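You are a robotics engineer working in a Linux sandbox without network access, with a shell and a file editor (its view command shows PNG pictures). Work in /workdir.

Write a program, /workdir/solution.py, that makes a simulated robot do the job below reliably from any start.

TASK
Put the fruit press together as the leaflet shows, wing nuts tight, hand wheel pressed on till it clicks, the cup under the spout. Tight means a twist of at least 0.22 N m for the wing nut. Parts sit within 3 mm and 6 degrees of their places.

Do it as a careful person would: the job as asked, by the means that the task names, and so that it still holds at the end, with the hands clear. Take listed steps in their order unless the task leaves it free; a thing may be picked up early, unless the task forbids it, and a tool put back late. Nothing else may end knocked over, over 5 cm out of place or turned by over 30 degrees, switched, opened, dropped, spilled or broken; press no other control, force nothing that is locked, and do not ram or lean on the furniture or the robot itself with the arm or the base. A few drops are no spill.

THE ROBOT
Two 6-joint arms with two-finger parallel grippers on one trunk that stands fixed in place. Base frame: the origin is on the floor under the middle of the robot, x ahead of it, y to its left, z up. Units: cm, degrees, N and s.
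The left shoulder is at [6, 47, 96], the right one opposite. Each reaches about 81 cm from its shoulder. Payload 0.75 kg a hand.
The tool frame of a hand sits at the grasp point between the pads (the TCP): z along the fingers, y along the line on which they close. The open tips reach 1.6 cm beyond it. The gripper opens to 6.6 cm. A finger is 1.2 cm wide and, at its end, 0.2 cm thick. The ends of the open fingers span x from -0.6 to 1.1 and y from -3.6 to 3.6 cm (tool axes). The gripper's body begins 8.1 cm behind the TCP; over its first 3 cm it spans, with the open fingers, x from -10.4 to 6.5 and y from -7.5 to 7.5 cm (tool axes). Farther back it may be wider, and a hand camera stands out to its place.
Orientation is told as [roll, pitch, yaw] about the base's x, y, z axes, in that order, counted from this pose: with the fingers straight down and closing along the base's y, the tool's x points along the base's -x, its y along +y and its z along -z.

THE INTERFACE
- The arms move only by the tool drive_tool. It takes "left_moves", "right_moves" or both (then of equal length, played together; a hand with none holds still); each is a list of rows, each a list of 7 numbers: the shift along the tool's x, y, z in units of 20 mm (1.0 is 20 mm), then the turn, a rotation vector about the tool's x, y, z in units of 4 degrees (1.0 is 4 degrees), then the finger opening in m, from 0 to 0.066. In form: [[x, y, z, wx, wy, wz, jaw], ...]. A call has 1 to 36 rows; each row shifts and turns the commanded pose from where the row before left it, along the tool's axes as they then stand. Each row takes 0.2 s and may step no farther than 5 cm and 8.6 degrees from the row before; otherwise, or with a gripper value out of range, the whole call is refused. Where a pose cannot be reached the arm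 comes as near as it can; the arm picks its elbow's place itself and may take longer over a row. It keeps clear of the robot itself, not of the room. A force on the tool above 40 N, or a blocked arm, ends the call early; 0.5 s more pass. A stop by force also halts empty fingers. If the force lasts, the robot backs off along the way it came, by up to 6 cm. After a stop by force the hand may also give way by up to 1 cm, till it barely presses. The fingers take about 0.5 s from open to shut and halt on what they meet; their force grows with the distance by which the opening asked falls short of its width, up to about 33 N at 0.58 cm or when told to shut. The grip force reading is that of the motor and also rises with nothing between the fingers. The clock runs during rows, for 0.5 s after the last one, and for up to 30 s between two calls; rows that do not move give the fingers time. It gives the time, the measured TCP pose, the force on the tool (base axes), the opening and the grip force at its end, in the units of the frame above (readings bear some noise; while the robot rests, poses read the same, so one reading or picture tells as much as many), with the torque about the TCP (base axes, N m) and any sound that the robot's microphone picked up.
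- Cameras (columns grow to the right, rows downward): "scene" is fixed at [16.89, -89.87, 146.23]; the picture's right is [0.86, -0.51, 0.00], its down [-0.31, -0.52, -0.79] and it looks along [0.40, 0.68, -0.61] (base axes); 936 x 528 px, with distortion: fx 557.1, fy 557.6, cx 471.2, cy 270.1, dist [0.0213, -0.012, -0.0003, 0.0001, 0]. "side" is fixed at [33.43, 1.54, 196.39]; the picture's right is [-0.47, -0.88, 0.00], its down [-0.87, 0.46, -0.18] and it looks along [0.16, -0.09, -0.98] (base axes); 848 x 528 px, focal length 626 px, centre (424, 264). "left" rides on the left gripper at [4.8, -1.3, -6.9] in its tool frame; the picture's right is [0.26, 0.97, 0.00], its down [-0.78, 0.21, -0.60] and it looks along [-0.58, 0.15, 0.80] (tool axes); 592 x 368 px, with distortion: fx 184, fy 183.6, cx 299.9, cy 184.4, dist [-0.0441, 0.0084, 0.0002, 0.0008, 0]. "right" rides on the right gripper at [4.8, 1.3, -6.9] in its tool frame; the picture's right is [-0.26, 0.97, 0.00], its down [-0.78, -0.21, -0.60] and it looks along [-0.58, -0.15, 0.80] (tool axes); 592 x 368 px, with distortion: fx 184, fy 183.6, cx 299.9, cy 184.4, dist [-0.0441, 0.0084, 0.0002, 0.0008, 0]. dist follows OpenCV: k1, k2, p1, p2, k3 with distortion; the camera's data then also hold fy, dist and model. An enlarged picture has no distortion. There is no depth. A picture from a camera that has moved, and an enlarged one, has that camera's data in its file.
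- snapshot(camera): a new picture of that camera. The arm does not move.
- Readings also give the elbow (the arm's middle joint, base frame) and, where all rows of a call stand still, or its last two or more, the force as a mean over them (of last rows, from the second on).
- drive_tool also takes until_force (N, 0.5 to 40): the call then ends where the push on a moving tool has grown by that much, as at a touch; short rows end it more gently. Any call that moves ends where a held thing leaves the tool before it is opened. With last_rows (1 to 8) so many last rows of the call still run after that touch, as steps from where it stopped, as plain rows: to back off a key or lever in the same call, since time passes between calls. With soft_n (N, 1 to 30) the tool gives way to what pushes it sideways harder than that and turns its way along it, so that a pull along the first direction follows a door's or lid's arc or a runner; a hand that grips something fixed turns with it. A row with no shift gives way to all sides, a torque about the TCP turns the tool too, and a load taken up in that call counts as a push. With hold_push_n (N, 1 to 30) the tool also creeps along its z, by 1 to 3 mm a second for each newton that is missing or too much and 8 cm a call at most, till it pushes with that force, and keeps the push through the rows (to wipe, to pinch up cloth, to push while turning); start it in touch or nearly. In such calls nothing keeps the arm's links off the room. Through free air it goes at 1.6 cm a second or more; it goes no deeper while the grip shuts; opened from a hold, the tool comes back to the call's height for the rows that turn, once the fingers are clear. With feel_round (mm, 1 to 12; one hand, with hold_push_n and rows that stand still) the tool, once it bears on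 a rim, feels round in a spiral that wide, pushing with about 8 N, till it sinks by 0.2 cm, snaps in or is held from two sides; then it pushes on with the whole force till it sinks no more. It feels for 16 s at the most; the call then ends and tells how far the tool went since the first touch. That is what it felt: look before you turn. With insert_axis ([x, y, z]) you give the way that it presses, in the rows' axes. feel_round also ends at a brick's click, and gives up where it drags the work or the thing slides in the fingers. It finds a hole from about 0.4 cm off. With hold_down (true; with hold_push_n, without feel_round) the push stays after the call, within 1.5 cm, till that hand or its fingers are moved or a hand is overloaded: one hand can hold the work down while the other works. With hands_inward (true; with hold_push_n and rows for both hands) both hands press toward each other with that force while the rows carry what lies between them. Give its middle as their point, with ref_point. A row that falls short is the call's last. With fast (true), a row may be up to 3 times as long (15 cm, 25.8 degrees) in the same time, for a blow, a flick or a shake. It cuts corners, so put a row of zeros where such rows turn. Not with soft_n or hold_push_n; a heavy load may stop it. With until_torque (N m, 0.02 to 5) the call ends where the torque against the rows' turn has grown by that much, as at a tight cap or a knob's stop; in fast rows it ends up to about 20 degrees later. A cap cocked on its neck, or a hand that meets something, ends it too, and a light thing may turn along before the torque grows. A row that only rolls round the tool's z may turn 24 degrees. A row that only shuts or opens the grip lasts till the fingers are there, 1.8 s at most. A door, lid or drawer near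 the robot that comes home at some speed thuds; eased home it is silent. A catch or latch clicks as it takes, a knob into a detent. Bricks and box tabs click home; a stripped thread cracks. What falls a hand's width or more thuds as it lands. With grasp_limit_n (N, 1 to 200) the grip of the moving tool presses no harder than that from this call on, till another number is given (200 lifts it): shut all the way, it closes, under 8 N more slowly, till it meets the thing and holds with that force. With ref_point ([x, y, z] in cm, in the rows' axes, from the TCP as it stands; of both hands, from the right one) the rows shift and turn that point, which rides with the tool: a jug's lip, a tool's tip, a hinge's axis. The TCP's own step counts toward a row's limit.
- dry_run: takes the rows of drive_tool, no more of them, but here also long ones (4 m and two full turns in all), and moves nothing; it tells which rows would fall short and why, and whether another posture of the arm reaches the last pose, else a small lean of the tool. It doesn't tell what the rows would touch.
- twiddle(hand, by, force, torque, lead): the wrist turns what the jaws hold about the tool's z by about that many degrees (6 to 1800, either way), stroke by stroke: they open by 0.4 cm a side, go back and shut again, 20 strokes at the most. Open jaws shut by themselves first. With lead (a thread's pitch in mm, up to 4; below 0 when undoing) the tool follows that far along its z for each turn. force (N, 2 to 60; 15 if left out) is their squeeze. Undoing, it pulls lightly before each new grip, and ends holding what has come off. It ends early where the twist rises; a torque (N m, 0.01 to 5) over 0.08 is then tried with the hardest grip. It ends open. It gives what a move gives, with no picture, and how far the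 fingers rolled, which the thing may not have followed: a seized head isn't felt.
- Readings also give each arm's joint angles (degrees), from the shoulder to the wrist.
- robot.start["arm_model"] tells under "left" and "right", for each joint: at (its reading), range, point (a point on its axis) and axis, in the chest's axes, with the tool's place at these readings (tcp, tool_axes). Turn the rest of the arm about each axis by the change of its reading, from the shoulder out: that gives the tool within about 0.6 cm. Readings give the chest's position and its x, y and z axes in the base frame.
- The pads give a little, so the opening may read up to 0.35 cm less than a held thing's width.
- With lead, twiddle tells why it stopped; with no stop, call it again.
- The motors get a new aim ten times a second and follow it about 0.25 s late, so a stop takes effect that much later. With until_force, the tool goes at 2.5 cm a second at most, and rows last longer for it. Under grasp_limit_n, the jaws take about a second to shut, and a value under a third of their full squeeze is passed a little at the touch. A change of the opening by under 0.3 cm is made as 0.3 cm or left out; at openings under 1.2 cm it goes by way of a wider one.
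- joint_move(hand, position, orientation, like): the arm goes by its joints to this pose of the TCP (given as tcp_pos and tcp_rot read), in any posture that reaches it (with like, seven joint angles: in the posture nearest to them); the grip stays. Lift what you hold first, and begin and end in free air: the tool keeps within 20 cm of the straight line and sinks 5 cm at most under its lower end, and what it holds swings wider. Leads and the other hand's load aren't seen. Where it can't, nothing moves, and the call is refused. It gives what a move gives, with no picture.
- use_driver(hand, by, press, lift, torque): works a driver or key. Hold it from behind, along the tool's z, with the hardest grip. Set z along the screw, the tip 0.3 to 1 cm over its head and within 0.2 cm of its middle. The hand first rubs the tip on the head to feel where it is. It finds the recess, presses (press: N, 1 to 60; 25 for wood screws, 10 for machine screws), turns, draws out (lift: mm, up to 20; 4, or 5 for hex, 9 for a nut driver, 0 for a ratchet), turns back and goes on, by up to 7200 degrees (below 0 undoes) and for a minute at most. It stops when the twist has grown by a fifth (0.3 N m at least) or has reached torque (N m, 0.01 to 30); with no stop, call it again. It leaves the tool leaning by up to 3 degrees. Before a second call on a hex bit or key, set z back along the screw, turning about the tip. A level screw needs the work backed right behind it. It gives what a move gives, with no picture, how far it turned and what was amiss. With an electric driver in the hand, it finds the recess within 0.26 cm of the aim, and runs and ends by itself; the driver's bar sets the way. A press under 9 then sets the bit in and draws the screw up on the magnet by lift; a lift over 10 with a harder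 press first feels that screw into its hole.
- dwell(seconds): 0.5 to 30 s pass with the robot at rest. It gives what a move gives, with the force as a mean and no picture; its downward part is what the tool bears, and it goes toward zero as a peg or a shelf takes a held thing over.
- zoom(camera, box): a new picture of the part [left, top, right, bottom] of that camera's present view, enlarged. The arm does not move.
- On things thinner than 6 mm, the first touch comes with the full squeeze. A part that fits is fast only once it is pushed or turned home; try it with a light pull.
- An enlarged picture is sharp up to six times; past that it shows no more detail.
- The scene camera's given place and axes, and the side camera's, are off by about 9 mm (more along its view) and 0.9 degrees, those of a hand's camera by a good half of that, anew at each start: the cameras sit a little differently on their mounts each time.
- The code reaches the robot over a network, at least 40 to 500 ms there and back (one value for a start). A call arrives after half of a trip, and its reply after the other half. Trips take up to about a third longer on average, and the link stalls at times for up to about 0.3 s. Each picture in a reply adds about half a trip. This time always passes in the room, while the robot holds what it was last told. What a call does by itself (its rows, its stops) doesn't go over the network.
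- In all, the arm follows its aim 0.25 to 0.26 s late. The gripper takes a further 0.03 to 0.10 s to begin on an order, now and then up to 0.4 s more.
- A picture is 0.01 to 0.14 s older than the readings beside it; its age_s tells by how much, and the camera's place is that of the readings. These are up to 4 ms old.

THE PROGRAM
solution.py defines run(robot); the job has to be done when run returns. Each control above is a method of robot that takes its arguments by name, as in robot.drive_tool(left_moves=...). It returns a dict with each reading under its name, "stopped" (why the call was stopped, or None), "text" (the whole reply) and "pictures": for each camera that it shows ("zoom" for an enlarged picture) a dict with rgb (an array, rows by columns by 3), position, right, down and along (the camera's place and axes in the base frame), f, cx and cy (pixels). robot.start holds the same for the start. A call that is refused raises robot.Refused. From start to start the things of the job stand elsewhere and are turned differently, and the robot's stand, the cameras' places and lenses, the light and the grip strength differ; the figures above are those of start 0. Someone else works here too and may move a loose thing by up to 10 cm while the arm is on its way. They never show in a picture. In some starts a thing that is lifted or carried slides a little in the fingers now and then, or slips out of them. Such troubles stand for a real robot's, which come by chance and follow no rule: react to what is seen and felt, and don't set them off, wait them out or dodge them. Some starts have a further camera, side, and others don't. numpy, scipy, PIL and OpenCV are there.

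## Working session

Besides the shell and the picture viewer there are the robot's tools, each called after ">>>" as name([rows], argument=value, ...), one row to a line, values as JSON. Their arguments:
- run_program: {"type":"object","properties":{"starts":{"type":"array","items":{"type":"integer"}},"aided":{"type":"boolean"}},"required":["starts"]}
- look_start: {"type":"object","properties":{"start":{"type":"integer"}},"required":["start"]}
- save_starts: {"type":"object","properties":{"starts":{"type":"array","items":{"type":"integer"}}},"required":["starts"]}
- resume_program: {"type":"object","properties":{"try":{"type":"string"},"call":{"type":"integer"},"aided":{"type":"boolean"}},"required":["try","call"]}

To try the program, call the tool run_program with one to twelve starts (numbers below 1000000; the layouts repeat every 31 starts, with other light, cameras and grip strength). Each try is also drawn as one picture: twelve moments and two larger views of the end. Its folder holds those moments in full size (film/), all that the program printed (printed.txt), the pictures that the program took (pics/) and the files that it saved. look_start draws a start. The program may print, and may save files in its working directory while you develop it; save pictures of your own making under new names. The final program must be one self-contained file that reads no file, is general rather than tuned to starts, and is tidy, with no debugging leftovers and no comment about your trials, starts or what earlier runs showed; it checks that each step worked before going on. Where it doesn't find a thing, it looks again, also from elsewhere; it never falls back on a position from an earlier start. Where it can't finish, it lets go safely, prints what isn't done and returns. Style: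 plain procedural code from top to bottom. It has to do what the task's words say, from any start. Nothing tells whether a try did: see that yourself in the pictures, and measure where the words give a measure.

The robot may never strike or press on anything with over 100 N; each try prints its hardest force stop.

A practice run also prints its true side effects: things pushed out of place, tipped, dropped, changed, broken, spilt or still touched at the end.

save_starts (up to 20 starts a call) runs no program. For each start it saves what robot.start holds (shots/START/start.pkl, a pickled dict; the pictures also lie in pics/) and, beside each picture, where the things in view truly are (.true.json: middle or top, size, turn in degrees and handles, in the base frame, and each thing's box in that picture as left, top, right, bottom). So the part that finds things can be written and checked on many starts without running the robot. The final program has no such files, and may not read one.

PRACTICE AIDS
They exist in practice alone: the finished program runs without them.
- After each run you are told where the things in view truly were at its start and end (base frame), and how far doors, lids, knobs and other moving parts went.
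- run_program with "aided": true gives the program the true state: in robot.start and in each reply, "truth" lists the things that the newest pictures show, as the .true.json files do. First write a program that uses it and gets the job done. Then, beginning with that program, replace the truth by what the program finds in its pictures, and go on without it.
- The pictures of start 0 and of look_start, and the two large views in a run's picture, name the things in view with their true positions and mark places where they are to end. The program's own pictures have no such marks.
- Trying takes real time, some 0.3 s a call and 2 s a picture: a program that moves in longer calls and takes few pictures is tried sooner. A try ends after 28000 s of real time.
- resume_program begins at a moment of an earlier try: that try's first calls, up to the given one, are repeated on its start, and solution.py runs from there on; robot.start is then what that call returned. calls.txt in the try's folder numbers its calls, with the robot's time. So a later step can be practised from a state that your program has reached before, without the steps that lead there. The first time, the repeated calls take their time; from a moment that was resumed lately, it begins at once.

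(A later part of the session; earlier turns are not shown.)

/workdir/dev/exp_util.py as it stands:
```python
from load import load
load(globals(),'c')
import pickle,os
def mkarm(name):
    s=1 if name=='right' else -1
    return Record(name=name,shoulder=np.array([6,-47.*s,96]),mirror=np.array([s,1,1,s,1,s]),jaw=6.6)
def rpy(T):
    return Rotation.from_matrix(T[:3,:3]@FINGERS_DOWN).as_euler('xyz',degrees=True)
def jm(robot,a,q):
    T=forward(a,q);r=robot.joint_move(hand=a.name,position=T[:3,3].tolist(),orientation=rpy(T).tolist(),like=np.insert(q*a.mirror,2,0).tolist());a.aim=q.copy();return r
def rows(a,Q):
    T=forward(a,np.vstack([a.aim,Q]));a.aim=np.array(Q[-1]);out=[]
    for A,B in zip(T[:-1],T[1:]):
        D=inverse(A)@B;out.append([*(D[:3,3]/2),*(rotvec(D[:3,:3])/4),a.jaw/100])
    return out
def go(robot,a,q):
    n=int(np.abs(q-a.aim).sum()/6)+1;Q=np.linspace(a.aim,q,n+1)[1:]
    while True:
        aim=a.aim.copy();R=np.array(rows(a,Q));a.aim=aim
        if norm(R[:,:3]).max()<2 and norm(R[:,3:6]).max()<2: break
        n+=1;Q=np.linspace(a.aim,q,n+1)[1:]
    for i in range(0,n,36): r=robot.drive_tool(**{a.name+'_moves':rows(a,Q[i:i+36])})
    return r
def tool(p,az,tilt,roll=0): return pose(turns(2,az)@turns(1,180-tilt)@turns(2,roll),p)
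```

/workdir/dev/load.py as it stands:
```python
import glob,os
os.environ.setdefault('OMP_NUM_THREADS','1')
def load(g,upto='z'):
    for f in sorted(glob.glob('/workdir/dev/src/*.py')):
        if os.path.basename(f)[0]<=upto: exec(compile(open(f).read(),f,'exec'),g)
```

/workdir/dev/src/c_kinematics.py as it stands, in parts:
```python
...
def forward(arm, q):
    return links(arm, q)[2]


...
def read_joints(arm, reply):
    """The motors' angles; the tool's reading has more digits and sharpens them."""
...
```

>>> run_program(starts=[0,2])

```text
start 0: the program ran to its end; ended at 104 s after 78 calls; force stops 0; side effects: none; picture: runs/008_start0/film.png
truly, at the start (base frame, cm): oak stave middle [60.4, 29.7, 79.3], turned -106.0 degrees; oak stave middle [58.9, 24.7, 79.3], turned -106.0 degrees; oak stave middle [57.5, 19.7, 79.3], turned -106.0 degrees; oak stave middle [56.0, 14.7, 79.3], turned -106.0 degrees; oak stave middle [54.5, 9.8, 79.3], turned -106.0 degrees; oak stave middle [56.0, -29.6, 79.3], turned -90.0 degrees; oak stave middle [56.0, -34.8, 79.3], turned -90.0 degrees; oak stave middle [56.0, -40.0, 79.3], turned -90.0 degrees; oak stave middle [56.0, -45.2, 79.3], turned -90.0 degrees; oak stave middle [56.0, -50.4, 79.3], turned -90.0 degrees; post sleeve middle [46.7, 27.0, 77.0], turned 155.0 degrees; post sleeve middle [39.0, -11.0, 77.0], turned 52.0 degrees; strainer disc middle [41.0, 35.9, 75.5], turned 27.0 degrees; basket hoop middle [76.9, -40.5, 74.7], turned 85.0 degrees; press yoke middle [72.1, 25.0, 79.3], turned 94.0 degrees; enamel juice cup middle [41.2, 4.8, 75.9], turned -101.0 degrees
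truly, at the end (base frame, cm): oak stave middle [60.4, 29.7, 79.3], turned -106.0 degrees; oak stave middle [58.9, 24.7, 79.3], turned -106.0 degrees; oak stave middle [57.5, 19.7, 79.3], turned -106.0 degrees; oak stave middle [56.0, 14.7, 79.3], turned -106.0 degrees; oak stave middle [54.5, 9.8, 79.3], turned -106.0 degrees; oak stave middle [56.0, -29.6, 79.3], turned -90.0 degrees; oak stave middle [56.0, -34.8, 79.3], turned -90.0 degrees; oak stave middle [56.0, -40.0, 79.3], turned -90.0 degrees; oak stave middle [56.0, -45.2, 79.3], turned -90.0 degrees; oak stave middle [56.0, -50.4, 79.3], turned -90.0 degrees; post sleeve middle [46.7, 27.0, 77.0], turned 155.0 degrees; post sleeve middle [39.0, -11.0, 77.0], turned 52.0 degrees; strainer disc middle [41.0, 35.9, 75.5], turned 27.0 degrees; basket hoop middle [76.9, -40.5, 74.7], turned 85.0 degrees; press yoke middle [72.1, 25.0, 79.3], turned 94.0 degrees; enamel juice cup middle [41.2, 4.8, 75.9], turned -101.0 degrees

start 2: the program ran to its end; ended at 103 s after 78 calls; force stops 0; side effects: none; picture: runs/008_start2/film.png
truly, at the start (base frame, cm): oak stave middle [50.1, 33.7, 79.3], turned -83.0 degrees; oak stave middle [50.7, 28.5, 79.3], turned -83.0 degrees; oak stave middle [51.3, 23.4, 79.3], turned -83.0 degrees; oak stave middle [52.0, 18.2, 79.3], turned -83.0 degrees; oak stave middle [52.6, 13.0, 79.3], turned -83.0 degrees; oak stave middle [48.9, -25.5, 79.3], turned -89.0 degrees; oak stave middle [49.0, -30.7, 79.3], turned -89.0 degrees; oak stave middle [49.2, -35.9, 79.3], turned -89.0 degrees; oak stave middle [49.3, -41.1, 79.3], turned -89.0 degrees; oak stave middle [49.4, -46.3, 79.3], turned -89.0 degrees; post sleeve middle [38.7,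 45.4, 77.0], turned 68.0 degrees; post sleeve middle [40.4, 5.4, 77.0], turned 144.0 degrees; strainer disc middle [38.4, 31.7, 75.5], turned -18.0 degrees; basket hoop middle [64.3, -43.5, 74.7], turned -99.0 degrees; press yoke middle [64.7, 24.3, 79.3], turned 83.0 degrees; enamel juice cup middle [47.0, 4.3, 75.9], turned 164.0 degrees
truly, at the end (base frame, cm): oak stave middle [50.1, 33.7, 79.3], turned -83.0 degrees; oak stave middle [50.7, 28.5, 79.3], turned -83.0 degrees; oak stave middle [51.3, 23.4, 79.3], turned -83.0 degrees; oak stave middle [52.0, 18.2, 79.3], turned -83.0 degrees; oak stave middle [52.6, 13.0, 79.3], turned -83.0 degrees; oak stave middle [48.9, -25.5, 79.3], turned -89.0 degrees; oak stave middle [49.0, -30.7, 79.3], turned -89.0 degrees; oak stave middle [49.2, -35.9, 79.3], turned -89.0 degrees; oak stave middle [49.3, -41.1, 79.3], turned -89.0 degrees; oak stave middle [49.4, -46.3, 79.3], turned -89.0 degrees; post sleeve middle [38.7, 45.4, 77.0], turned 68.0 degrees; post sleeve middle [40.4, 5.4, 77.0], turned 144.0 degrees; strainer disc middle [38.4, 31.7, 75.5], turned -18.0 degrees; basket hoop middle [64.3, -43.5, 74.7], turned -99.0 degrees; press yoke middle [64.7, 24.3, 79.3], turned 83.0 degrees; enamel juice cup middle [47.0, 4.3, 75.9], turned 164.0 degrees
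```

```bash
cd /workdir; python3 - <<'E'
import pickle,numpy as np
np.set_printoptions(suppress=True,linewidth=200,precision=2,sign=' ',floatmode='fixed')
L=pickle.load(open('runs/008_start0/log.pkl','rb'))
q0=np.array(L[2][2])
for tag,t,aim,q,F,st in L[:38]: print('%6s %5.1f'%(tag,t),q[0]-q0[0],q[1]-q0[1],np.array(F[0]).round().astype(int))
for s in (0,2):
  L=pickle.load(open(f'runs/008_start{s}/log.pkl','rb'))
  for tag,t,aim,q,F,st in L:
    if tag in('jm','-3','0','1','-2hold','slow1','slow-2'): print(s,'%6s'%tag,aim[0]-q[0],aim[1]-q[1])
E
```

```text
    jm   3.9 [-0.09  1.56  0.32 -0.10  0.50  0.43] [-0.12  0.41  1.43 -0.03  0.32 -0.40] [ 4  2  3]
    -3   5.2 [-2.95 -1.56 -1.84 -2.75 -2.27 -2.87] [-2.81 -1.65 -0.19 -2.26 -3.58 -3.63] [ 0 -1 -3]
     0   6.4 [-0.22  0.02  0.70 -0.11 -0.21 -0.16] [-0.06  0.29  0.88 -0.34 -0.32 -0.22] [ 1  0  3]
 dwell   7.5 [-0.20  0.02  0.76 -0.11 -0.15 -0.15] [-0.06  0.28  0.95 -0.35 -0.33 -0.22] [ 0  0  2]
 dwell   8.7 [-0.20  0.03  0.78 -0.07 -0.16 -0.16] [-0.00  0.33  0.95 -0.35 -0.37 -0.22] [ 0  1  1]
 dwell  11.4 [-0.21  0.07  0.86 -0.07 -0.15 -0.20] [-0.01  0.37  1.00 -0.32 -0.39 -0.20] [ 0  0  2]
 dwell  16.1 [-0.18  0.11  0.96 -0.07 -0.15 -0.19] [-0.03  0.40  1.14 -0.31 -0.34 -0.19] [ 0  0  0]
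  +0.1  16.9 [-0.09  0.33  0.94 -0.07  0.43 -0.07] [-0.00  0.45  1.25  0.47  0.05 -0.12] [-3 -2 -1]
  +0.2  18.0 [ 0.03  0.45  0.98 -0.08  0.23  0.12] [-0.02  0.41  1.89  0.58 -0.31 -0.39] [ 2  0  3]
  +0.3  18.9 [ 0.02  0.51  0.96  0.19  0.25  0.13] [ 0.06  0.42  1.88  0.35 -0.31 -0.23] [ 0 -1  2]
  +0.4  19.8 [ 0.09  0.55  1.18  0.20  0.17  0.29] [ 0.09  0.63  1.83  0.29  0.46 -0.02] [ 2  0  3]
  +0.5  20.7 [ 0.15  0.74  1.21  0.49  0.68  0.29] [ 0.28  0.71  1.77  0.16  0.48  0.48] [ 0  0  2]
  +0.6  21.6 [ 0.27  0.76  1.21  0.48  0.56  0.30] [ 0.30  1.11  1.75  0.59  0.67  0.60] [ 1  0  2]
  +0.7  22.6 [ 0.46  1.15  1.20  0.49  1.07  0.52] [ 0.45  1.32  1.73  0.60  0.86  0.48] [-4 -2 -2]
  +0.8  23.5 [ 0.59  1.22  1.19  0.51  0.88  0.61] [ 0.54  1.29  1.76  0.60  0.87  0.80] [-1  0  1]
  +0.9  24.4 [ 0.58  1.32  1.25  0.79  0.94  0.71] [ 0.65  1.33  1.75  1.19  0.72  0.80] [ 1  0  2]
  +1.0  25.3 [ 0.63  1.52  1.35  0.82  1.18  0.82] [ 0.67  1.39  1.79  1.28  0.61  0.68] [-2 -1  0]
   0.8  26.2 [ 0.67  1.58  1.36  0.80  0.76  0.84] [ 0.68  1.54  1.77  0.58  1.06  0.68] [ 2  2  2]
   0.6  27.0 [ 0.67  1.58  1.36  0.40  0.97  0.82] [ 0.72  1.62  0.75  0.39  1.48  0.79] [-4 -2 -3]
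   0.4  27.9 [ 0.58  1.61  1.24  0.42  0.64  0.63] [ 0.70  1.68  0.64 -0.22  1.23  0.97] [ 2  1  0]
   0.2  28.8 [ 0.27  1.59  1.00  0.42  0.67  0.32] [ 0.41  1.63  0.67  0.27  0.66  0.17] [-3 -1 -4]
   0.0  29.8 [ 0.25  1.59  0.91  0.10  0.38  0.21] [ 0.28  1.65  0.60  0.04  0.50 -0.07] [ 1  0 -3]
  -0.2  30.9 [-0.22  1.38  0.61  0.21  0.17 -0.38] [ 0.18  1.65  0.36 -0.40  0.36 -0.11] [ 3  1  0]
  -0.4  31.7 [-0.30  1.22  0.58 -0.07  0.08 -0.60] [-0.08  1.61  0.19 -0.71 -0.10 -0.13] [ 0  2 -2]
  -0.6  32.8 [-0.49  0.98  0.59 -0.27 -0.19 -0.62] [-0.34  1.61 -0.17 -0.58 -0.35 -0.42] [ 1  0 -3]
  -0.8  33.7 [-0.72  0.61  0.47 -0.39 -0.75 -0.98] [-0.44  1.45 -0.26 -1.20 -0.14 -0.51] [ 2  1  0]
  -1.0  34.6 [-0.78  0.59  0.05 -0.91 -0.71 -1.08] [-0.61  1.48 -0.65 -1.42 -0.07 -0.49] [-1  0 -3]
  -1.2  35.6 [-1.00  0.45 -0.26 -1.08 -0.96 -1.07] [-0.82  1.23 -0.63 -1.30 -0.60 -0.89] [ 2  1 -1]
  -1.4  36.5 [-1.43  0.23 -0.43 -1.00 -1.34 -1.56] [-1.19  0.91 -0.71 -1.21 -0.85 -1.52] [ 2  2  0]
  -1.6  37.3 [-1.50  0.09 -0.47 -1.09 -1.33 -1.78] [-1.25  0.62 -0.88 -1.80 -1.34 -1.52] [ 0  1 -2]
  -1.8  38.2 [-1.48 -0.19 -0.54 -1.70 -1.85 -1.77] [-1.53  0.50 -0.94 -1.93 -1.24 -1.53] [ 1  0 -2]
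  -2.0  39.1 [-1.63 -0.23 -1.05 -2.09 -1.66 -1.76] [-1.82  0.23 -0.94 -1.84 -1.44 -2.02] [-1  0 -3]
  -2.2  40.0 [-1.89 -0.47 -1.35 -2.00 -1.85 -1.99] [-1.97  0.18 -1.38 -1.94 -1.54 -2.04] [-1  0 -3]
  -2.4  40.9 [-2.01 -0.55 -2.10 -2.41 -1.43 -2.29] [-2.04 -0.29 -1.38 -1.82 -2.26 -2.71] [-1  0 -4]
     1  42.2 [ 0.75  1.44  0.98  0.69  1.17  0.60] [ 0.75  2.13  0.16  0.49  1.76  1.10] [ 0  0  2]
-2hold  44.3 [-1.82 -0.37 -0.90 -2.11 -1.69 -1.70] [-1.86  0.54 -1.66 -2.04 -1.25 -1.57] [ 0  0 -2]
 slow1  48.0 [ 0.78  1.52  1.29  0.60  1.38  0.91] [ 0.64  1.31  1.78  1.39  0.67  0.69] [-1 -1  0]
slow-2  51.6 [-1.78 -0.35 -0.79 -1.77 -1.63 -1.70] [-1.66  0.06 -0.55 -1.72 -2.34 -1.82] [ 0  1 -3]
0     jm [ 0.09 -1.56 -0.32  0.10 -0.50 -0.43] [ 0.12 -0.41 -1.43  0.03 -0.32  0.40]
0     -3 [-0.05 -1.44 -1.16 -0.25 -0.73 -0.13] [-0.19 -1.35 -2.81 -0.74  0.58  0.63]
0      0 [ 0.22 -0.02 -0.70  0.11  0.21  0.16] [ 0.06 -0.29 -0.88  0.34  0.32  0.22]
0      1 [ 0.25 -0.44  0.02  0.31 -0.17  0.40] [ 0.25 -1.13  0.84  0.51 -0.76 -0.10]
0 -2hold [-0.18 -1.63 -1.10  0.11 -0.31 -0.30] [-0.14 -2.54 -0.34  0.04 -0.75 -0.43]
0  slow1 [ 0.22 -0.52 -0.29  0.40 -0.38  0.09] [ 0.36 -0.31 -0.78 -0.39  0.33  0.31]
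0 slow-2 [-0.22 -1.65 -1.21 -0.23 -0.37 -0.30] [-0.34 -2.06 -1.45 -0.28  0.34 -0.18]
0     jm [ 0.01 -0.83 -0.55 -0.09 -0.74  0.09] [ 0.29 -0.96 -0.11 -0.47  0.02 -0.25]
0     -3 [-0.19 -2.15 -0.93  0.27 -0.56 -0.32] [-0.93 -0.79 -1.27 -0.21 -0.67 -0.49]
0      0 [-0.19 -1.03  0.34  0.70 -0.07 -0.39] [ 0.04 -0.03 -0.09  0.02 -0.07  0.10]
0      1 [ 0.19  0.10 -1.66  0.27  0.73  0.18] [ 0.75  0.03 -0.67 -0.19  0.64  0.33]
0 -2hold [ 0.07 -3.03  0.62 -0.33 -1.26  0.46] [ 0.04 -0.50 -1.71 -0.57  0.24 -0.06]
0  slow1 [ 0.11 -0.70 -0.01  0.59 -0.42 -0.20] [ 0.23 -0.35  0.09  0.11 -0.24  0.11]
0 slow-2 [-0.20 -2.10 -1.24 -0.11 -0.25 -0.10] [-0.36 -0.77 -1.03 -0.38 -0.47 -0.14]
2     jm [-0.00 -1.60 -0.26 -0.14 -0.40 -0.22] [ 0.14 -0.43 -1.46 -0.19 -0.15  0.71]
2     -3 [-0.19 -1.68 -0.86 -0.30 -0.47 -0.14] [-0.12 -1.78 -1.77 -0.61  0.26  0.41]
2      0 [ 0.00 -0.47  0.22  0.38 -0.38  0.16] [ 0.06 -0.29 -0.73 -0.19  0.08  0.78]
2      1 [ 0.15 -0.15 -0.42  0.51 -0.07  0.17] [-0.02 -0.20 -0.75  0.24  0.25 -0.08]
2 -2hold [-0.17 -1.93 -0.71 -0.21 -0.52 -0.02] [-0.22 -1.72 -1.35 -0.15 -0.25 -0.16]
2  slow1 [ 0.20 -0.34 -0.47  0.08  0.08  0.27] [ 0.32 -0.41 -0.56  0.23  0.03  0.12]
2 slow-2 [-0.36 -1.83 -0.79 -0.00 -0.57 -0.21] [-0.28 -2.50 -0.23  0.13 -0.46 -0.28]
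2     jm [-0.02 -0.57 -1.15  0.10 -0.35  0.10] [ 0.31 -0.92 -0.17 -0.42  0.17 -0.41]
2     -3 [-0.33 -2.20 -0.91  0.30 -0.74 -0.82] [-0.19 -0.85 -1.22 -0.60 -0.17  0.04]
2      0 [-0.28 -0.32 -0.55  0.69 -0.58 -0.44] [ 0.33 -0.39 -0.01  0.04 -0.19  0.03]
2      1 [ 0.07 -1.03  0.86  0.55 -0.76 -0.03] [ 0.53 -0.10 -0.09 -0.17  0.24  0.31]
2 -2hold [-0.10 -2.30 -0.94 -0.03 -0.64 -0.32] [-0.18 -0.87 -0.93 -0.40 -0.34  0.11]
2  slow1 [ 0.16 -0.72  0.23  0.48 -0.57  0.11] [ 0.30  0.05 -0.48 -0.03  0.10 -0.10]
2 slow-2 [-0.36 -2.46 -0.84  0.21 -0.43 -0.51] [ 0.03 -0.68 -1.17 -0.61  0.06  0.08]
```

```bash
cd /workdir; cat > solution.py <<'E'
import sys; sys.path.insert(0,'/workdir/dev')
from exp_util import *
def run(robot):
    A=[mkarm('right'),mkarm('left')];log=[]
    for a in A: r=jm(robot,a,np.array([0,10,70,0,60,0.]))
    def step(R,L,tag):
        r=robot.drive_tool(right_moves=[list(x)+[.066] for x in R],left_moves=[list(x)+[.066] for x in L])
        log.append((tag,r['t'],[read_joints(a,r) for a in A],[r[a.name+'_ft_force']+r[a.name+'_ft_torque'] for a in A]))
    e=np.eye(6)
    step([e[1]*.5],[e[5]*.5],'big')
    for i in range(20): step([e[1]*.0125],[e[5]*.025],'y.25mm rz.1')
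    for i in range(8): step([e[1]*0],[e[5]*0],'zero')
    for i in range(10): step([e[1]*1e-4],[e[5]*1e-4],'tiny')
    step([e[3]*.5],[e[1]*.5],'big')
    for i in range(16): step([e[3]*.025],[e[1]*.025]*1,'rx.1 y.5mm')
    for i in range(6): step([e[1]*.5,-e[1]*.5],[e[1]*-.5,e[1]*.5],'back&forth')
    pickle.dump(log,open('log.pkl','wb'))
E
```

```text
(no output)
```

>>> run_program(starts=[0], aided=true)

```text
start 0: the program ran to its end; ended at 60 s after 64 calls; force stops 0; side effects: none; picture: runs/009_start0/film.png
truly, at the start (base frame, cm): oak stave middle [60.4, 29.7, 79.3], turned -106.0 degrees; oak stave middle [58.9, 24.7, 79.3], turned -106.0 degrees; oak stave middle [57.5, 19.7, 79.3], turned -106.0 degrees; oak stave middle [56.0, 14.7, 79.3], turned -106.0 degrees; oak stave middle [54.5, 9.8, 79.3], turned -106.0 degrees; oak stave middle [56.0, -29.6, 79.3], turned -90.0 degrees; oak stave middle [56.0, -34.8, 79.3], turned -90.0 degrees; oak stave middle [56.0, -40.0, 79.3], turned -90.0 degrees; oak stave middle [56.0, -45.2, 79.3], turned -90.0 degrees; oak stave middle [56.0, -50.4, 79.3], turned -90.0 degrees; post sleeve middle [46.7, 27.0, 77.0], turned 155.0 degrees; post sleeve middle [39.0, -11.0, 77.0], turned 52.0 degrees; strainer disc middle [41.0, 35.9, 75.5], turned 27.0 degrees; basket hoop middle [76.9, -40.5, 74.7], turned 85.0 degrees; press yoke middle [72.1, 25.0, 79.3], turned 94.0 degrees; enamel juice cup middle [41.2, 4.8, 75.9], turned -101.0 degrees
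truly, at the end (base frame, cm): oak stave middle [60.4, 29.7, 79.3], turned -106.0 degrees; oak stave middle [58.9, 24.7, 79.3], turned -106.0 degrees; oak stave middle [57.5, 19.7, 79.3], turned -106.0 degrees; oak stave middle [56.0, 14.7, 79.3], turned -106.0 degrees; oak stave middle [54.5, 9.8, 79.3], turned -106.0 degrees; oak stave middle [56.0, -29.6, 79.3], turned -90.0 degrees; oak stave middle [56.0, -34.8, 79.3], turned -90.0 degrees; oak stave middle [56.0, -40.0, 79.3], turned -90.0 degrees; oak stave middle [56.0, -45.2, 79.3], turned -90.0 degrees; oak stave middle [56.0, -50.4, 79.3], turned -90.0 degrees; post sleeve middle [46.7, 27.0, 77.0], turned 155.0 degrees; post sleeve middle [39.0, -11.0, 77.0], turned 52.0 degrees; strainer disc middle [41.0, 35.9, 75.5], turned 27.0 degrees; basket hoop middle [76.9, -40.5, 74.7], turned 85.0 degrees; press yoke middle [72.1, 25.0, 79.3], turned 94.0 degrees; enamel juice cup middle [41.2, 4.8, 75.9], turned -101.0 degrees
```

```bash
cd /workdir; python3 - <<'E'
import pickle,numpy as np
np.set_printoptions(suppress=True,linewidth=200,precision=2,sign=' ',floatmode='fixed')
L=pickle.load(open('runs/009_start0/log.pkl','rb'))
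q0=np.array([0,10,70,0,60,0.])
for tag,t,q,F in L: print('%4s'%tag[:4],q[0]-q0,q[1]-q0,np.array(F[0][:3]).round().astype(int))
E
```

```text
 big [ 1.16  1.67  0.14 -0.97  0.34  1.26] [-0.06  0.44  1.08  0.13  0.03  1.39] [ 7  0  2]
y.25 [ 1.15  1.61  0.40 -1.00 -0.10  1.31] [-0.03  0.57  0.90  0.13  0.34  1.80] [ 8 -1  3]
y.25 [ 1.18  1.52  0.48 -1.07 -0.11  1.39] [-0.04  0.57  0.89  0.10  0.35  1.89] [ 8  0  3]
y.25 [ 1.19  1.49  0.53 -1.07 -0.13  1.40] [-0.03  0.58  0.84  0.11  0.36  1.90] [ 7 -1  3]
y.25 [ 1.19  1.48  0.55 -1.07 -0.13  1.40] [-0.04  0.57  0.85 -0.19  0.26  2.46] [ 7 -1  3]
y.25 [ 1.20  1.45  0.58 -1.07 -0.13  1.40] [-0.03  0.59  0.81 -0.21  0.30  2.47] [ 8  0  3]
y.25 [ 1.20  1.44  0.59 -1.07 -0.12  1.40] [-0.03  0.60  0.79 -0.21  0.29  2.47] [ 7 -1  3]
y.25 [ 1.25  1.43  0.60 -1.10 -0.11  1.48] [-0.02  0.59  0.79 -0.21  0.25  2.47] [ 6 -1  2]
y.25 [ 1.34  1.38  0.65 -1.15 -0.13  1.53] [-0.02  0.59  0.80 -0.21  0.20  2.47] [ 5 -1  1]
y.25 [ 1.36  1.37  0.66 -1.18 -0.12  1.54] [-0.01  0.61  0.76 -0.24  0.27  2.97] [ 4 -1  1]
y.25 [ 1.36  1.35  0.67 -1.18 -0.11  1.54] [-0.00  0.62  0.75 -0.32  0.36  3.08] [ 4  0  1]
y.25 [ 1.38  1.34  0.68 -1.20 -0.12  1.55] [-0.01  0.61  0.77 -0.33  0.18  3.08] [ 4 -1  2]
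y.25 [ 1.42  1.36  0.67 -1.27 -0.13  1.64] [-0.01  0.61  0.77 -0.33  0.18  3.08] [ 6 -2  3]
y.25 [ 1.43  1.34  0.69 -1.27 -0.12  1.64] [-0.02  0.64  0.73 -0.01  0.39  3.08] [ 6 -1  2]
y.25 [ 1.49  1.34  0.69 -1.30 -0.12  1.73] [-0.02  0.63  0.71 -0.01  0.39  3.08] [ 5 -1  1]
y.25 [ 1.49  1.33  0.69 -1.30 -0.11  1.73] [ 0.00  0.64  0.71 -0.18  0.19  3.39] [ 4  0  0]
y.25 [ 1.50  1.32  0.68 -1.30 -0.11  1.73] [ 0.00  0.64  0.71 -0.18  0.19  3.39] [ 0  0 -1]
y.25 [ 1.58  1.30  0.70 -1.39 -0.13  1.83] [ 0.00  0.64  0.71 -0.18  0.19  3.39] [ 4  0 -1]
y.25 [ 1.61  1.32  0.70 -1.39 -0.14  1.84] [ 0.00  0.66  0.70 -0.18  0.18  3.39] [ 4 -1  1]
y.25 [ 1.61  1.29  0.72 -1.39 -0.14  1.84] [ 0.01  0.66  0.69 -0.21  0.37  3.76] [ 4 -1  1]
y.25 [ 1.62  1.29  0.72 -1.39 -0.14  1.84] [ 0.02  0.66  0.68 -0.21  0.33  3.76] [ 2  0  0]
zero [ 1.62  1.27  0.72 -1.39 -0.13  1.84] [ 0.02  0.66  0.66 -0.21  0.35  3.76] [ 2  0  1]
zero [ 1.63  1.27  0.72 -1.39 -0.13  1.85] [ 0.02  0.68  0.62 -0.21  0.38  3.76] [ 2 -1  1]
zero [ 1.64  1.25  0.75 -1.41 -0.16  1.91] [ 0.02  0.69  0.60 -0.21  0.38  3.76] [ 3  0  0]
zero [ 1.64  1.23  0.76 -1.41 -0.15  1.91] [ 0.02  0.69  0.60 -0.21  0.38  3.76] [ 1 -1  0]
zero [ 1.65  1.23  0.75 -1.40 -0.15  1.91] [ 0.02  0.70  0.58 -0.22  0.37  3.80] [ 2  0  1]
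zero [ 1.66  1.23  0.75 -1.42 -0.15  1.92] [ 0.02  0.70  0.58 -0.22  0.37  3.80] [ 3  0  0]
zero [ 1.67  1.20  0.77 -1.42 -0.13  1.92] [ 0.02  0.69  0.57 -0.22  0.37  3.80] [ 2  0  0]
zero [ 1.67  1.18  0.77 -1.42 -0.12  1.92] [ 0.02  0.72  0.53 -0.22  0.40  3.80] [ 2  0  0]
tiny [ 1.68  1.18  0.77 -1.42 -0.12  1.93] [ 0.02  0.72  0.53 -0.22  0.40  3.80] [ 2  0  1]
tiny [ 1.68  1.18  0.76 -1.42 -0.12  1.93] [ 0.02  0.72  0.52 -0.22  0.40  3.80] [ 2  0  0]
tiny [ 1.69  1.15  0.79 -1.42 -0.16  1.93] [ 0.02  0.72  0.52 -0.22  0.40  3.80] [ 2 -1  0]
tiny [ 1.69  1.14  0.80 -1.42 -0.15  1.93] [ 0.02  0.73  0.51 -0.22  0.39  3.80] [ 2  0  1]
tiny [ 1.70  1.14  0.79 -1.42 -0.15  1.94] [ 0.01  0.73  0.51 -0.18  0.39  3.79] [ 2  0  0]
tiny [ 1.70  1.14  0.79 -1.42 -0.15  1.94] [ 0.01  0.73  0.51 -0.18  0.39  3.79] [ 2 -1  0]
tiny [ 1.71  1.13  0.79 -1.42 -0.15  1.94] [ 0.01  0.73  0.50 -0.18  0.39  3.79] [ 3 -1  0]
tiny [ 1.71  1.13  0.79 -1.42 -0.15  1.94] [ 0.01  0.74  0.49 -0.18  0.38  3.79] [ 2 -1 -1]
tiny [ 1.71  1.13  0.75 -1.42 -0.15  1.94] [ 0.01  0.74  0.49 -0.18  0.38  3.79] [ 2  0  0]
tiny [ 1.71  1.13  0.74 -1.42 -0.15  1.94] [ 0.02  0.74  0.49 -0.18  0.38  3.79] [ 1  0  1]
 big [ 2.56  1.12  0.75 -4.30  0.24  4.22] [ 1.09  0.78  0.40 -1.13  0.61  5.28] [-2  0 -2]
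rx.1 [ 2.71  1.13  0.70 -4.62  0.28  4.42] [ 1.12  0.79  0.37 -1.21  0.62  5.36] [-1 -1 -1]
rx.1 [ 2.71  1.10  0.70 -4.62  0.30  4.38] [ 1.30  0.77  0.38 -1.32  0.63  5.56] [-2 -1 -2]
rx.1 [ 2.71  1.10  0.68 -4.62  0.29  4.38] [ 1.32  0.77  0.37 -1.33  0.63  5.61] [-2 -1 -1]
rx.1 [ 2.72  1.10  0.68 -4.62  0.30  4.38] [ 1.48  0.78  0.32 -1.41  0.64  5.79] [-1 -1 -1]
rx.1 [ 2.72  1.09  0.68 -4.62  0.27  4.38] [ 1.51  0.78  0.31 -1.42  0.64  5.86] [-1 -1 -1]
rx.1 [ 2.73  1.08  0.68 -4.62  0.27  4.38] [ 1.55  0.80  0.30 -1.48  0.61  5.88] [-2  0 -1]
rx.1 [ 2.74  1.08  0.67 -4.63  0.27  4.39] [ 1.58  0.80  0.30 -1.52  0.58  5.95] [-1 -1 -1]
rx.1 [ 3.20  1.08  0.57 -5.69  0.87  5.31] [ 1.61  0.81  0.28 -1.51  0.57  5.96] [-6 -2 -4]
rx.1 [ 3.21  1.10  0.50 -5.69  0.90  5.31] [ 1.76  0.83  0.28 -1.61  0.55  6.15] [-5 -1 -3]
rx.1 [ 3.34  1.11  0.48 -6.07  0.61  5.52] [ 1.78  0.84  0.28 -1.63  0.55  6.16] [ 2 -1  1]
rx.1 [ 3.36  1.11  0.48 -6.12  0.57  5.51] [ 1.79  0.85  0.27 -1.63  0.55  6.16] [ 2  0  2]
rx.1 [ 3.36  1.11  0.48 -6.12  0.57  5.51] [ 1.92  0.86  0.25 -1.73  0.54  6.34] [ 0 -1  1]
rx.1 [ 3.37  1.11  0.48 -6.12  0.57  5.51] [ 1.94  0.85  0.24 -1.79  0.54  6.36] [ 1 -1  1]
rx.1 [ 3.37  1.11  0.48 -6.12  0.57  5.51] [ 1.96  0.87  0.23 -1.80  0.53  6.37] [ 1 -1  0]
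rx.1 [ 3.38  1.11  0.48 -6.12  0.57  5.52] [ 2.07  0.82  0.24 -1.88  0.61  6.49] [ 0  0  0]
rx.1 [ 3.41  1.11  0.46 -6.56  0.55  6.13] [ 2.16  0.84  0.21 -1.91  0.59  6.58] [-2 -1 -1]
back [ 3.96  1.12  0.37 -6.89  0.77  6.81] [ 2.34  0.83  0.20 -2.07  0.67  6.79] [-2  0 -2]
back [ 4.09  1.10  0.37 -6.92  0.69  6.92] [ 2.14  0.87  0.18 -1.90  0.60  6.56] [ 1  1  1]
back [ 4.09  1.10  0.37 -6.92  0.69  6.92] [ 2.10  0.90  0.17 -1.90  0.58  6.55] [ 3  1  2]
back [ 4.09  1.10  0.38 -6.88  0.68  6.91] [ 2.01  0.89  0.18 -1.83  0.45  6.48] [ 2  1  0]
back [ 3.89  1.10  0.39 -6.81  0.68  6.71] [ 2.13  0.92  0.19 -1.90  0.57  6.56] [ 2  1  1]
back [ 3.88  1.09  0.40 -6.81  0.69  6.71] [ 2.14  0.91  0.18 -1.89  0.68  6.57] [ 3  1  1]
```

```bash
cd /workdir; cat > solution.py <<'E'
import sys; sys.path.insert(0,'/workdir/dev')
from exp_util import *
def run(robot):
    A=[mkarm('right'),mkarm('left')];log=[]
    for a in A: r=jm(robot,a,np.array([0,10,70,0,100,0.]))
    def step(R,L,tag):
        r=robot.drive_tool(right_moves=[list(x)+[.066] for x in R],left_moves=[list(x)+[.066] for x in L])
        log.append((tag,r['t'],[read_joints(a,r) for a in A],[r[a.name+'_ft_force']+r[a.name+'_ft_torque'] for a in A]))
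    e=np.eye(6)
    step([e[1]*.5],[e[5]*.5],'big')
    for i in range(24): step([e[1]*.0075],[e[5]*.0175],'+')
    for i in range(20): step([-e[1]*.0075],[-e[5]*.0175],'-')
    for k in (.1,.15,.2,.3,.5,1):
        for i in range(4): step([e[1]*k/2],[e[5]*k],'s%g'%k)
    pickle.dump(log,open('log.pkl','wb'))
E
```

```text
(no output)
```

>>> run_program(starts=[0], aided=true)

```text
start 0: the program ran to its end; ended at 65 s after 71 calls; force stops 0; side effects: none; picture: runs/010_start0/film.png
truly, at the start (base frame, cm): oak stave middle [60.4, 29.7, 79.3], turned -106.0 degrees; oak stave middle [58.9, 24.7, 79.3], turned -106.0 degrees; oak stave middle [57.5, 19.7, 79.3], turned -106.0 degrees; oak stave middle [56.0, 14.7, 79.3], turned -106.0 degrees; oak stave middle [54.5, 9.8, 79.3], turned -106.0 degrees; oak stave middle [56.0, -29.6, 79.3], turned -90.0 degrees; oak stave middle [56.0, -34.8, 79.3], turned -90.0 degrees; oak stave middle [56.0, -40.0, 79.3], turned -90.0 degrees; oak stave middle [56.0, -45.2, 79.3], turned -90.0 degrees; oak stave middle [56.0, -50.4, 79.3], turned -90.0 degrees; post sleeve middle [46.7, 27.0, 77.0], turned 155.0 degrees; post sleeve middle [39.0, -11.0, 77.0], turned 52.0 degrees; strainer disc middle [41.0, 35.9, 75.5], turned 27.0 degrees; basket hoop middle [76.9, -40.5, 74.7], turned 85.0 degrees; press yoke middle [72.1, 25.0, 79.3], turned 94.0 degrees; enamel juice cup middle [41.2, 4.8, 75.9], turned -101.0 degrees
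truly, at the end (base frame, cm): oak stave middle [60.4, 29.7, 79.3], turned -106.0 degrees; oak stave middle [58.9, 24.7, 79.3], turned -106.0 degrees; oak stave middle [57.5, 19.7, 79.3], turned -106.0 degrees; oak stave middle [56.0, 14.7, 79.3], turned -106.0 degrees; oak stave middle [54.5, 9.8, 79.3], turned -106.0 degrees; oak stave middle [56.0, -29.6, 79.3], turned -90.0 degrees; oak stave middle [56.0, -34.8, 79.3], turned -90.0 degrees; oak stave middle [56.0, -40.0, 79.3], turned -90.0 degrees; oak stave middle [56.0, -45.2, 79.3], turned -90.0 degrees; oak stave middle [56.0, -50.4, 79.3], turned -90.0 degrees; post sleeve middle [46.7, 27.0, 77.0], turned 155.0 degrees; post sleeve middle [39.0, -11.0, 77.0], turned 52.0 degrees; strainer disc middle [41.0, 35.9, 75.5], turned 27.0 degrees; basket hoop middle [76.9, -40.5, 74.7], turned 85.0 degrees; press yoke middle [72.1, 25.0, 79.3], turned 94.0 degrees; enamel juice cup middle [41.2, 4.8, 75.9], turned -101.0 degrees
```

```bash
cd /workdir/dev; python3 - <<'E'
from exp_util import *
np.set_printoptions(suppress=True,linewidth=200,precision=2,sign=' ',floatmode='fixed')
L=pickle.load(open('../runs/010_start0/log.pkl','rb'))
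q0=np.array([0,10,70,0,100,0.]);a=mkarm('right');y=z=0;T0=forward(a,q0)
for tag,t,q,F in L:
    dy,dz={'big':(10,2),'+':(.15,.07),'-':(-.15,-.07)}.get(tag) or (float(tag[1:])*10,float(tag[1:])*4);y+=dy;z+=dz
    g=gap(T0,forward(a,q[0]))
    print('%4s y %5.2f got %5.2f Fy %4.1f | rz %5.2f'%(tag[:4],y,g[1]*10,F[0][1],z),q[1]-q0,F[1][5])
E
```

```text
 big y 10.00 got  8.08 Fy  0.5 | rz  2.00 [-0.20  0.44  0.93 -0.08  0.07  1.89] 0.06
   + y 10.15 got  8.17 Fy -0.5 | rz  2.07 [-0.18  0.43  0.92 -0.08 -0.07  1.95] 0.08
   + y 10.30 got  8.26 Fy -0.2 | rz  2.14 [-0.11  0.41  0.89 -0.09 -0.05  2.04] 0.09
   + y 10.45 got  8.36 Fy  0.3 | rz  2.21 [-0.10  0.40  0.91 -0.09 -0.10  2.04] 0.06
   + y 10.60 got  8.36 Fy -0.5 | rz  2.28 [-0.08  0.43  0.85 -0.08 -0.02  2.05] 0.04
   + y 10.75 got  8.48 Fy -0.5 | rz  2.35 [-0.08  0.45  0.82 -0.08 -0.01  2.05] 0.04
   + y 10.90 got  8.39 Fy  0.0 | rz  2.42 [-0.07  0.45  0.81 -0.08 -0.00  2.06] 0.07
   + y 11.05 got  8.50 Fy -0.3 | rz  2.49 [-0.06  0.45  0.78 -0.12  0.19  2.56] 0.1
   + y 11.20 got  8.59 Fy  0.4 | rz  2.56 [-0.03  0.46  0.76 -0.13  0.19  2.57] 0.08
   + y 11.35 got  8.68 Fy -1.3 | rz  2.63 [-0.03  0.49  0.72 -0.13  0.21  2.57] 0.03
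   + y 11.50 got  8.68 Fy -1.1 | rz  2.70 [-0.03  0.47  0.73 -0.13  0.18  2.57] 0.08
   + y 11.65 got  8.78 Fy -0.1 | rz  2.77 [-0.02  0.48  0.71 -0.13  0.18  2.58] 0.09
   + y 11.80 got  8.87 Fy -1.0 | rz  2.84 [-0.02  0.49  0.70 -0.13  0.17  2.58] 0.04
   + y 11.95 got  8.89 Fy  0.6 | rz  2.91 [-0.01  0.52  0.69 -0.13  0.15  2.58] 0.03
   + y 12.10 got  8.98 Fy  0.3 | rz  2.98 [-0.03  0.54  0.66  0.17  0.02  2.70] 0.08
   + y 12.25 got  8.98 Fy -0.7 | rz  3.05 [-0.01  0.54  0.66  0.18 -0.04  2.71] 0.07
   + y 12.40 got  9.38 Fy -0.4 | rz  3.12 [-0.02  0.55  0.67  0.17 -0.04  2.75] 0.06
   + y 12.55 got  9.57 Fy -0.7 | rz  3.19 [-0.03  0.55  0.65  0.18 -0.04  2.90] 0.12
   + y 12.70 got  9.57 Fy -1.1 | rz  3.26 [-0.03  0.56  0.63  0.17 -0.05  2.90] 0.1
   + y 12.85 got  9.66 Fy -0.7 | rz  3.33 [-0.03  0.56  0.63  0.17 -0.05  2.90] 0.06
   + y 13.00 got  9.66 Fy  0.1 | rz  3.40 [-0.03  0.57  0.62  0.17 -0.05  2.90] 0.06
   + y 13.15 got  9.71 Fy  0.4 | rz  3.47 [-0.02  0.59  0.58  0.17  0.16  3.05] 0.07
   + y 13.30 got  9.81 Fy -0.8 | rz  3.54 [-0.02  0.60  0.56  0.17  0.15  3.15] 0.05
   + y 13.45 got  9.81 Fy -0.2 | rz  3.61 [-0.02  0.61  0.55  0.17  0.15  3.15] 0.06
   + y 13.60 got 10.40 Fy -0.3 | rz  3.68 [-0.03  0.62  0.54  0.18  0.14  3.30] 0.06
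   - y 13.45 got 10.40 Fy -1.0 | rz  3.61 [-0.03  0.62  0.54  0.18  0.14  3.30] 0.07
   - y 13.30 got 10.49 Fy -1.7 | rz  3.54 [-0.04  0.62  0.52  0.17  0.14  3.29] 0.06
   - y 13.15 got 10.51 Fy -1.0 | rz  3.47 [-0.04  0.63  0.50  0.17  0.13  3.29] 0.06
   - y 13.00 got 10.60 Fy  0.4 | rz  3.40 [-0.04  0.63  0.50  0.17  0.13  3.29] 0.06
   - y 12.85 got 10.69 Fy -0.8 | rz  3.33 [-0.04  0.64  0.48  0.17  0.12  3.29] -0.03
   - y 12.70 got 10.71 Fy -0.1 | rz  3.26 [-0.04  0.64  0.48  0.17  0.12  3.29] -0.02
   - y 12.55 got 10.80 Fy -0.5 | rz  3.19 [-0.04  0.64  0.48  0.17  0.12  3.29] -0.04
   - y 12.40 got 10.80 Fy  0.3 | rz  3.12 [-0.04  0.65  0.47  0.17  0.12  3.29] -0.03
   - y 12.25 got 10.80 Fy  0.4 | rz  3.05 [-0.04  0.65  0.47  0.17  0.12  3.29] -0.02
   - y 12.10 got 10.90 Fy  0.7 | rz  2.98 [-0.04  0.65  0.47  0.17  0.12  3.29] 0.01
   - y 11.95 got 10.90 Fy  0.3 | rz  2.91 [-0.04  0.67  0.42  0.17  0.14  3.10] -0.08
   - y 11.80 got 10.90 Fy -0.1 | rz  2.84 [-0.04  0.67  0.42  0.17  0.14  3.10] -0.05
   - y 11.65 got 10.90 Fy  0.1 | rz  2.77 [-0.04  0.69  0.39  0.17  0.16  3.10] -0.09
   - y 11.50 got 10.99 Fy  0.3 | rz  2.70 [-0.04  0.69  0.39  0.17  0.16  3.10] -0.05
   - y 11.35 got 10.99 Fy  0.6 | rz  2.63 [-0.03  0.69  0.40  0.17  0.16  3.05] -0.06
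   - y 11.20 got 10.99 Fy -0.3 | rz  2.56 [-0.03  0.69  0.40  0.17  0.16  2.95] -0.08
   - y 11.05 got 10.99 Fy  0.6 | rz  2.49 [-0.01  0.67  0.40  0.17  0.17  2.86] -0.1
   - y 10.90 got 10.99 Fy  0.4 | rz  2.42 [-0.01  0.67  0.40  0.17  0.17  2.86] -0.06
   - y 10.75 got 10.97 Fy -0.2 | rz  2.35 [-0.01  0.67  0.40  0.17  0.17  2.86] -0.04
   - y 10.60 got 10.97 Fy  0.4 | rz  2.28 [-0.01  0.68  0.41  0.18  0.17  2.71] -0.07
s0.1 y 11.60 got 10.88 Fy -0.1 | rz  2.68 [-0.01  0.68  0.41  0.18  0.17  2.71] 0.01
s0.1 y 12.60 got 10.88 Fy -0.4 | rz  3.08 [-0.02  0.69  0.39  0.18  0.20  2.91] 0.07
s0.1 y 13.60 got 11.39 Fy -0.6 | rz  3.48 [-0.02  0.70  0.40  0.18  0.20  3.01] 0.05
s0.1 y 14.60 got 12.89 Fy -0.6 | rz  3.88 [-0.02  0.67  0.45  0.19  0.17  3.61] 0.03
s0.1 y 16.10 got 13.87 Fy -0.1 | rz  4.48 [-0.03  0.68  0.46  0.19  0.17  4.30] 0.01
s0.1 y 17.60 got 15.69 Fy -0.5 | rz  5.08 [-0.02  0.67  0.46  0.19  0.07  4.41] 0.08
s0.1 y 19.10 got 17.47 Fy -0.3 | rz  5.68 [-0.06  0.69  0.47  0.18 -0.14  5.09] 0.06
s0.1 y 20.60 got 18.59 Fy -1.2 | rz  6.28 [-0.06  0.70  0.47  0.18 -0.25  5.69] 0.05
s0.2 y 22.60 got 20.19 Fy -0.2 | rz  7.08 [-0.05  0.71  0.48  0.18 -0.22  6.44] 0.08
s0.2 y 24.60 got 22.70 Fy -0.2 | rz  7.88 [-0.04  0.69  0.53  0.15 -0.24  7.54] 0.07
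s0.2 y 26.60 got 24.48 Fy -0.8 | rz  8.68 [-0.04  0.67  0.56  0.15 -0.23  8.24] 0.1
s0.2 y 28.60 got 26.48 Fy -1.3 | rz  9.48 [-0.06  0.69  0.55  0.17 -0.14  9.08] 0.08
s0.3 y 31.60 got 29.61 Fy -0.8 | rz 10.68 [-0.07  0.68  0.56  0.18 -0.14 10.28] 0.09
s0.3 y 34.60 got 32.10 Fy -0.6 | rz 11.88 [-0.03  0.67  0.58  0.16 -0.02 11.45] 0.06
s0.3 y 37.60 got 33.81 Fy -1.4 | rz 13.08 [-0.03  0.67  0.59  0.17 -0.03 12.65] 0.07
s0.3 y 40.60 got 37.60 Fy -1.0 | rz 14.28 [-0.02  0.67  0.59  0.15  0.08 13.85] 0.07
s0.5 y 45.60 got 42.28 Fy -1.5 | rz 16.28 [-0.04  0.68  0.60  0.18  0.17 15.79] 0.02
s0.5 y 50.60 got 48.03 Fy -0.8 | rz 18.28 [-0.03  0.69  0.59  0.00  0.15 17.88] 0.07
s0.5 y 55.60 got 53.40 Fy -1.2 | rz 20.28 [-0.02  0.70  0.59 -0.01  0.20 19.69] 0.05
s0.5 y 60.60 got 58.09 Fy -1.5 | rz 22.28 [-0.02  0.69  0.59  0.05  0.16 21.89] 0.03
  s1 y 70.60 got 67.79 Fy -1.2 | rz 26.28 [-0.06  0.68  0.58 -0.10 -0.01 26.06] 0.06
  s1 y 80.60 got 78.29 Fy -0.9 | rz 30.28 [-0.01  0.68  0.55 -0.10  0.19 30.08] 0.12
  s1 y 90.60 got 87.61 Fy -1.7 | rz 34.28 [-0.03  0.66  0.57  0.09  0.18 33.99] 0.05
  s1 y 100.60 got 97.30 Fy -2.1 | rz 38.28 [-0.01  0.68  0.55 -0.01  0.11 37.89] 0.07
```

```bash
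cd /workdir; cat > solution.py <<'E'
import sys,time; sys.path.insert(0,'/workdir/dev')
from exp_util import *
def run(robot):
    a=mkarm('left');log=[];q0=np.array([-10,35,45,30,40,60.])
    def step(d):
        t=time.time();r=jm(robot,a,q0+d);log.append((d,r['t'],read_joints(a,r)-q0,r['left_ft_force'],time.time()-t));return r
    print(step(-3)['text'][:600]);step(0)
    for d in np.arange(1,11)*.1: step(d)
    for d in 1-np.arange(1,18)*.2: step(d)
    for d in (1,-2,1,-2,-2,-2): step(d)
    pickle.dump(log,open('log.pkl','wb'))
E
```

```text
(no output)
```

>>> run_program(starts=[0], aided=true)

```text
start 0: the program ran to its end; ended at 32 s after 35 calls; force stops 0; side effects: none; picture: runs/011_start0/film.png
truly, at the start (base frame, cm): oak stave middle [60.4, 29.7, 79.3], turned -106.0 degrees; oak stave middle [58.9, 24.7, 79.3], turned -106.0 degrees; oak stave middle [57.5, 19.7, 79.3], turned -106.0 degrees; oak stave middle [56.0, 14.7, 79.3], turned -106.0 degrees; oak stave middle [54.5, 9.8, 79.3], turned -106.0 degrees; oak stave middle [56.0, -29.6, 79.3], turned -90.0 degrees; oak stave middle [56.0, -34.8, 79.3], turned -90.0 degrees; oak stave middle [56.0, -40.0, 79.3], turned -90.0 degrees; oak stave middle [56.0, -45.2, 79.3], turned -90.0 degrees; oak stave middle [56.0, -50.4, 79.3], turned -90.0 degrees; post sleeve middle [46.7, 27.0, 77.0], turned 155.0 degrees; post sleeve middle [39.0, -11.0, 77.0], turned 52.0 degrees; strainer disc middle [41.0, 35.9, 75.5], turned 27.0 degrees; basket hoop middle [76.9, -40.5, 74.7], turned 85.0 degrees; press yoke middle [72.1, 25.0, 79.3], turned 94.0 degrees; enamel juice cup middle [41.2, 4.8, 75.9], turned -101.0 degrees
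truly, at the end (base frame, cm): oak stave middle [60.4, 29.7, 79.3], turned -106.0 degrees; oak stave middle [58.9, 24.7, 79.3], turned -106.0 degrees; oak stave middle [57.5, 19.7, 79.3], turned -106.0 degrees; oak stave middle [56.0, 14.7, 79.3], turned -106.0 degrees; oak stave middle [54.5, 9.8, 79.3], turned -106.0 degrees; oak stave middle [56.0, -29.6, 79.3], turned -90.0 degrees; oak stave middle [56.0, -34.8, 79.3], turned -90.0 degrees; oak stave middle [56.0, -40.0, 79.3], turned -90.0 degrees; oak stave middle [56.0, -45.2, 79.3], turned -90.0 degrees; oak stave middle [56.0, -50.4, 79.3], turned -90.0 degrees; post sleeve middle [46.7, 27.0, 77.0], turned 155.0 degrees; post sleeve middle [39.0, -11.0, 77.0], turned 52.0 degrees; strainer disc middle [41.0, 35.9, 75.5], turned 27.0 degrees; basket hoop middle [76.9, -40.5, 74.7], turned 85.0 degrees; press yoke middle [72.1, 25.0, 79.3], turned 94.0 degrees; enamel juice cup middle [41.2, 4.8, 75.9], turned -101.0 degrees
t: 2.2
left_tcp_pos: [73.71, 36.87, 118.87]
left_tcp_rot: [70.5, -5.4, -84.4]
left_ft_force: [-9.9, 1.8, -4.0]
left_ft_torque: [-0.07, 0.09, 0.01]
left_finger_gap: 6.6
left_finger_force: 0.0
left_joint angles: [13.1, 32.5, 0.0, 43.3, -26.7, 37.5, -56.9]
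left_elbow: [26.6, 42.21, 118.09]
right_tcp_pos: [27.0, -10.31, 107.2]
right_tcp_rot: [-0.9, 0.5, 0.4]
right_ft_force: [0.8, 1.7, 1.1]
right_ft_torque: [-0.02, 0.04, -0.02]
right_finger_gap: 6.6
right_finger_force: 0.1
right_joint angles: [60.2, 13.6, 0.0, 69.9, 0.0, 97.6, 59.8]
right_elbow: [12.41, -35.89, 123.82]
chest position: [0.0, 0.02, 9
```

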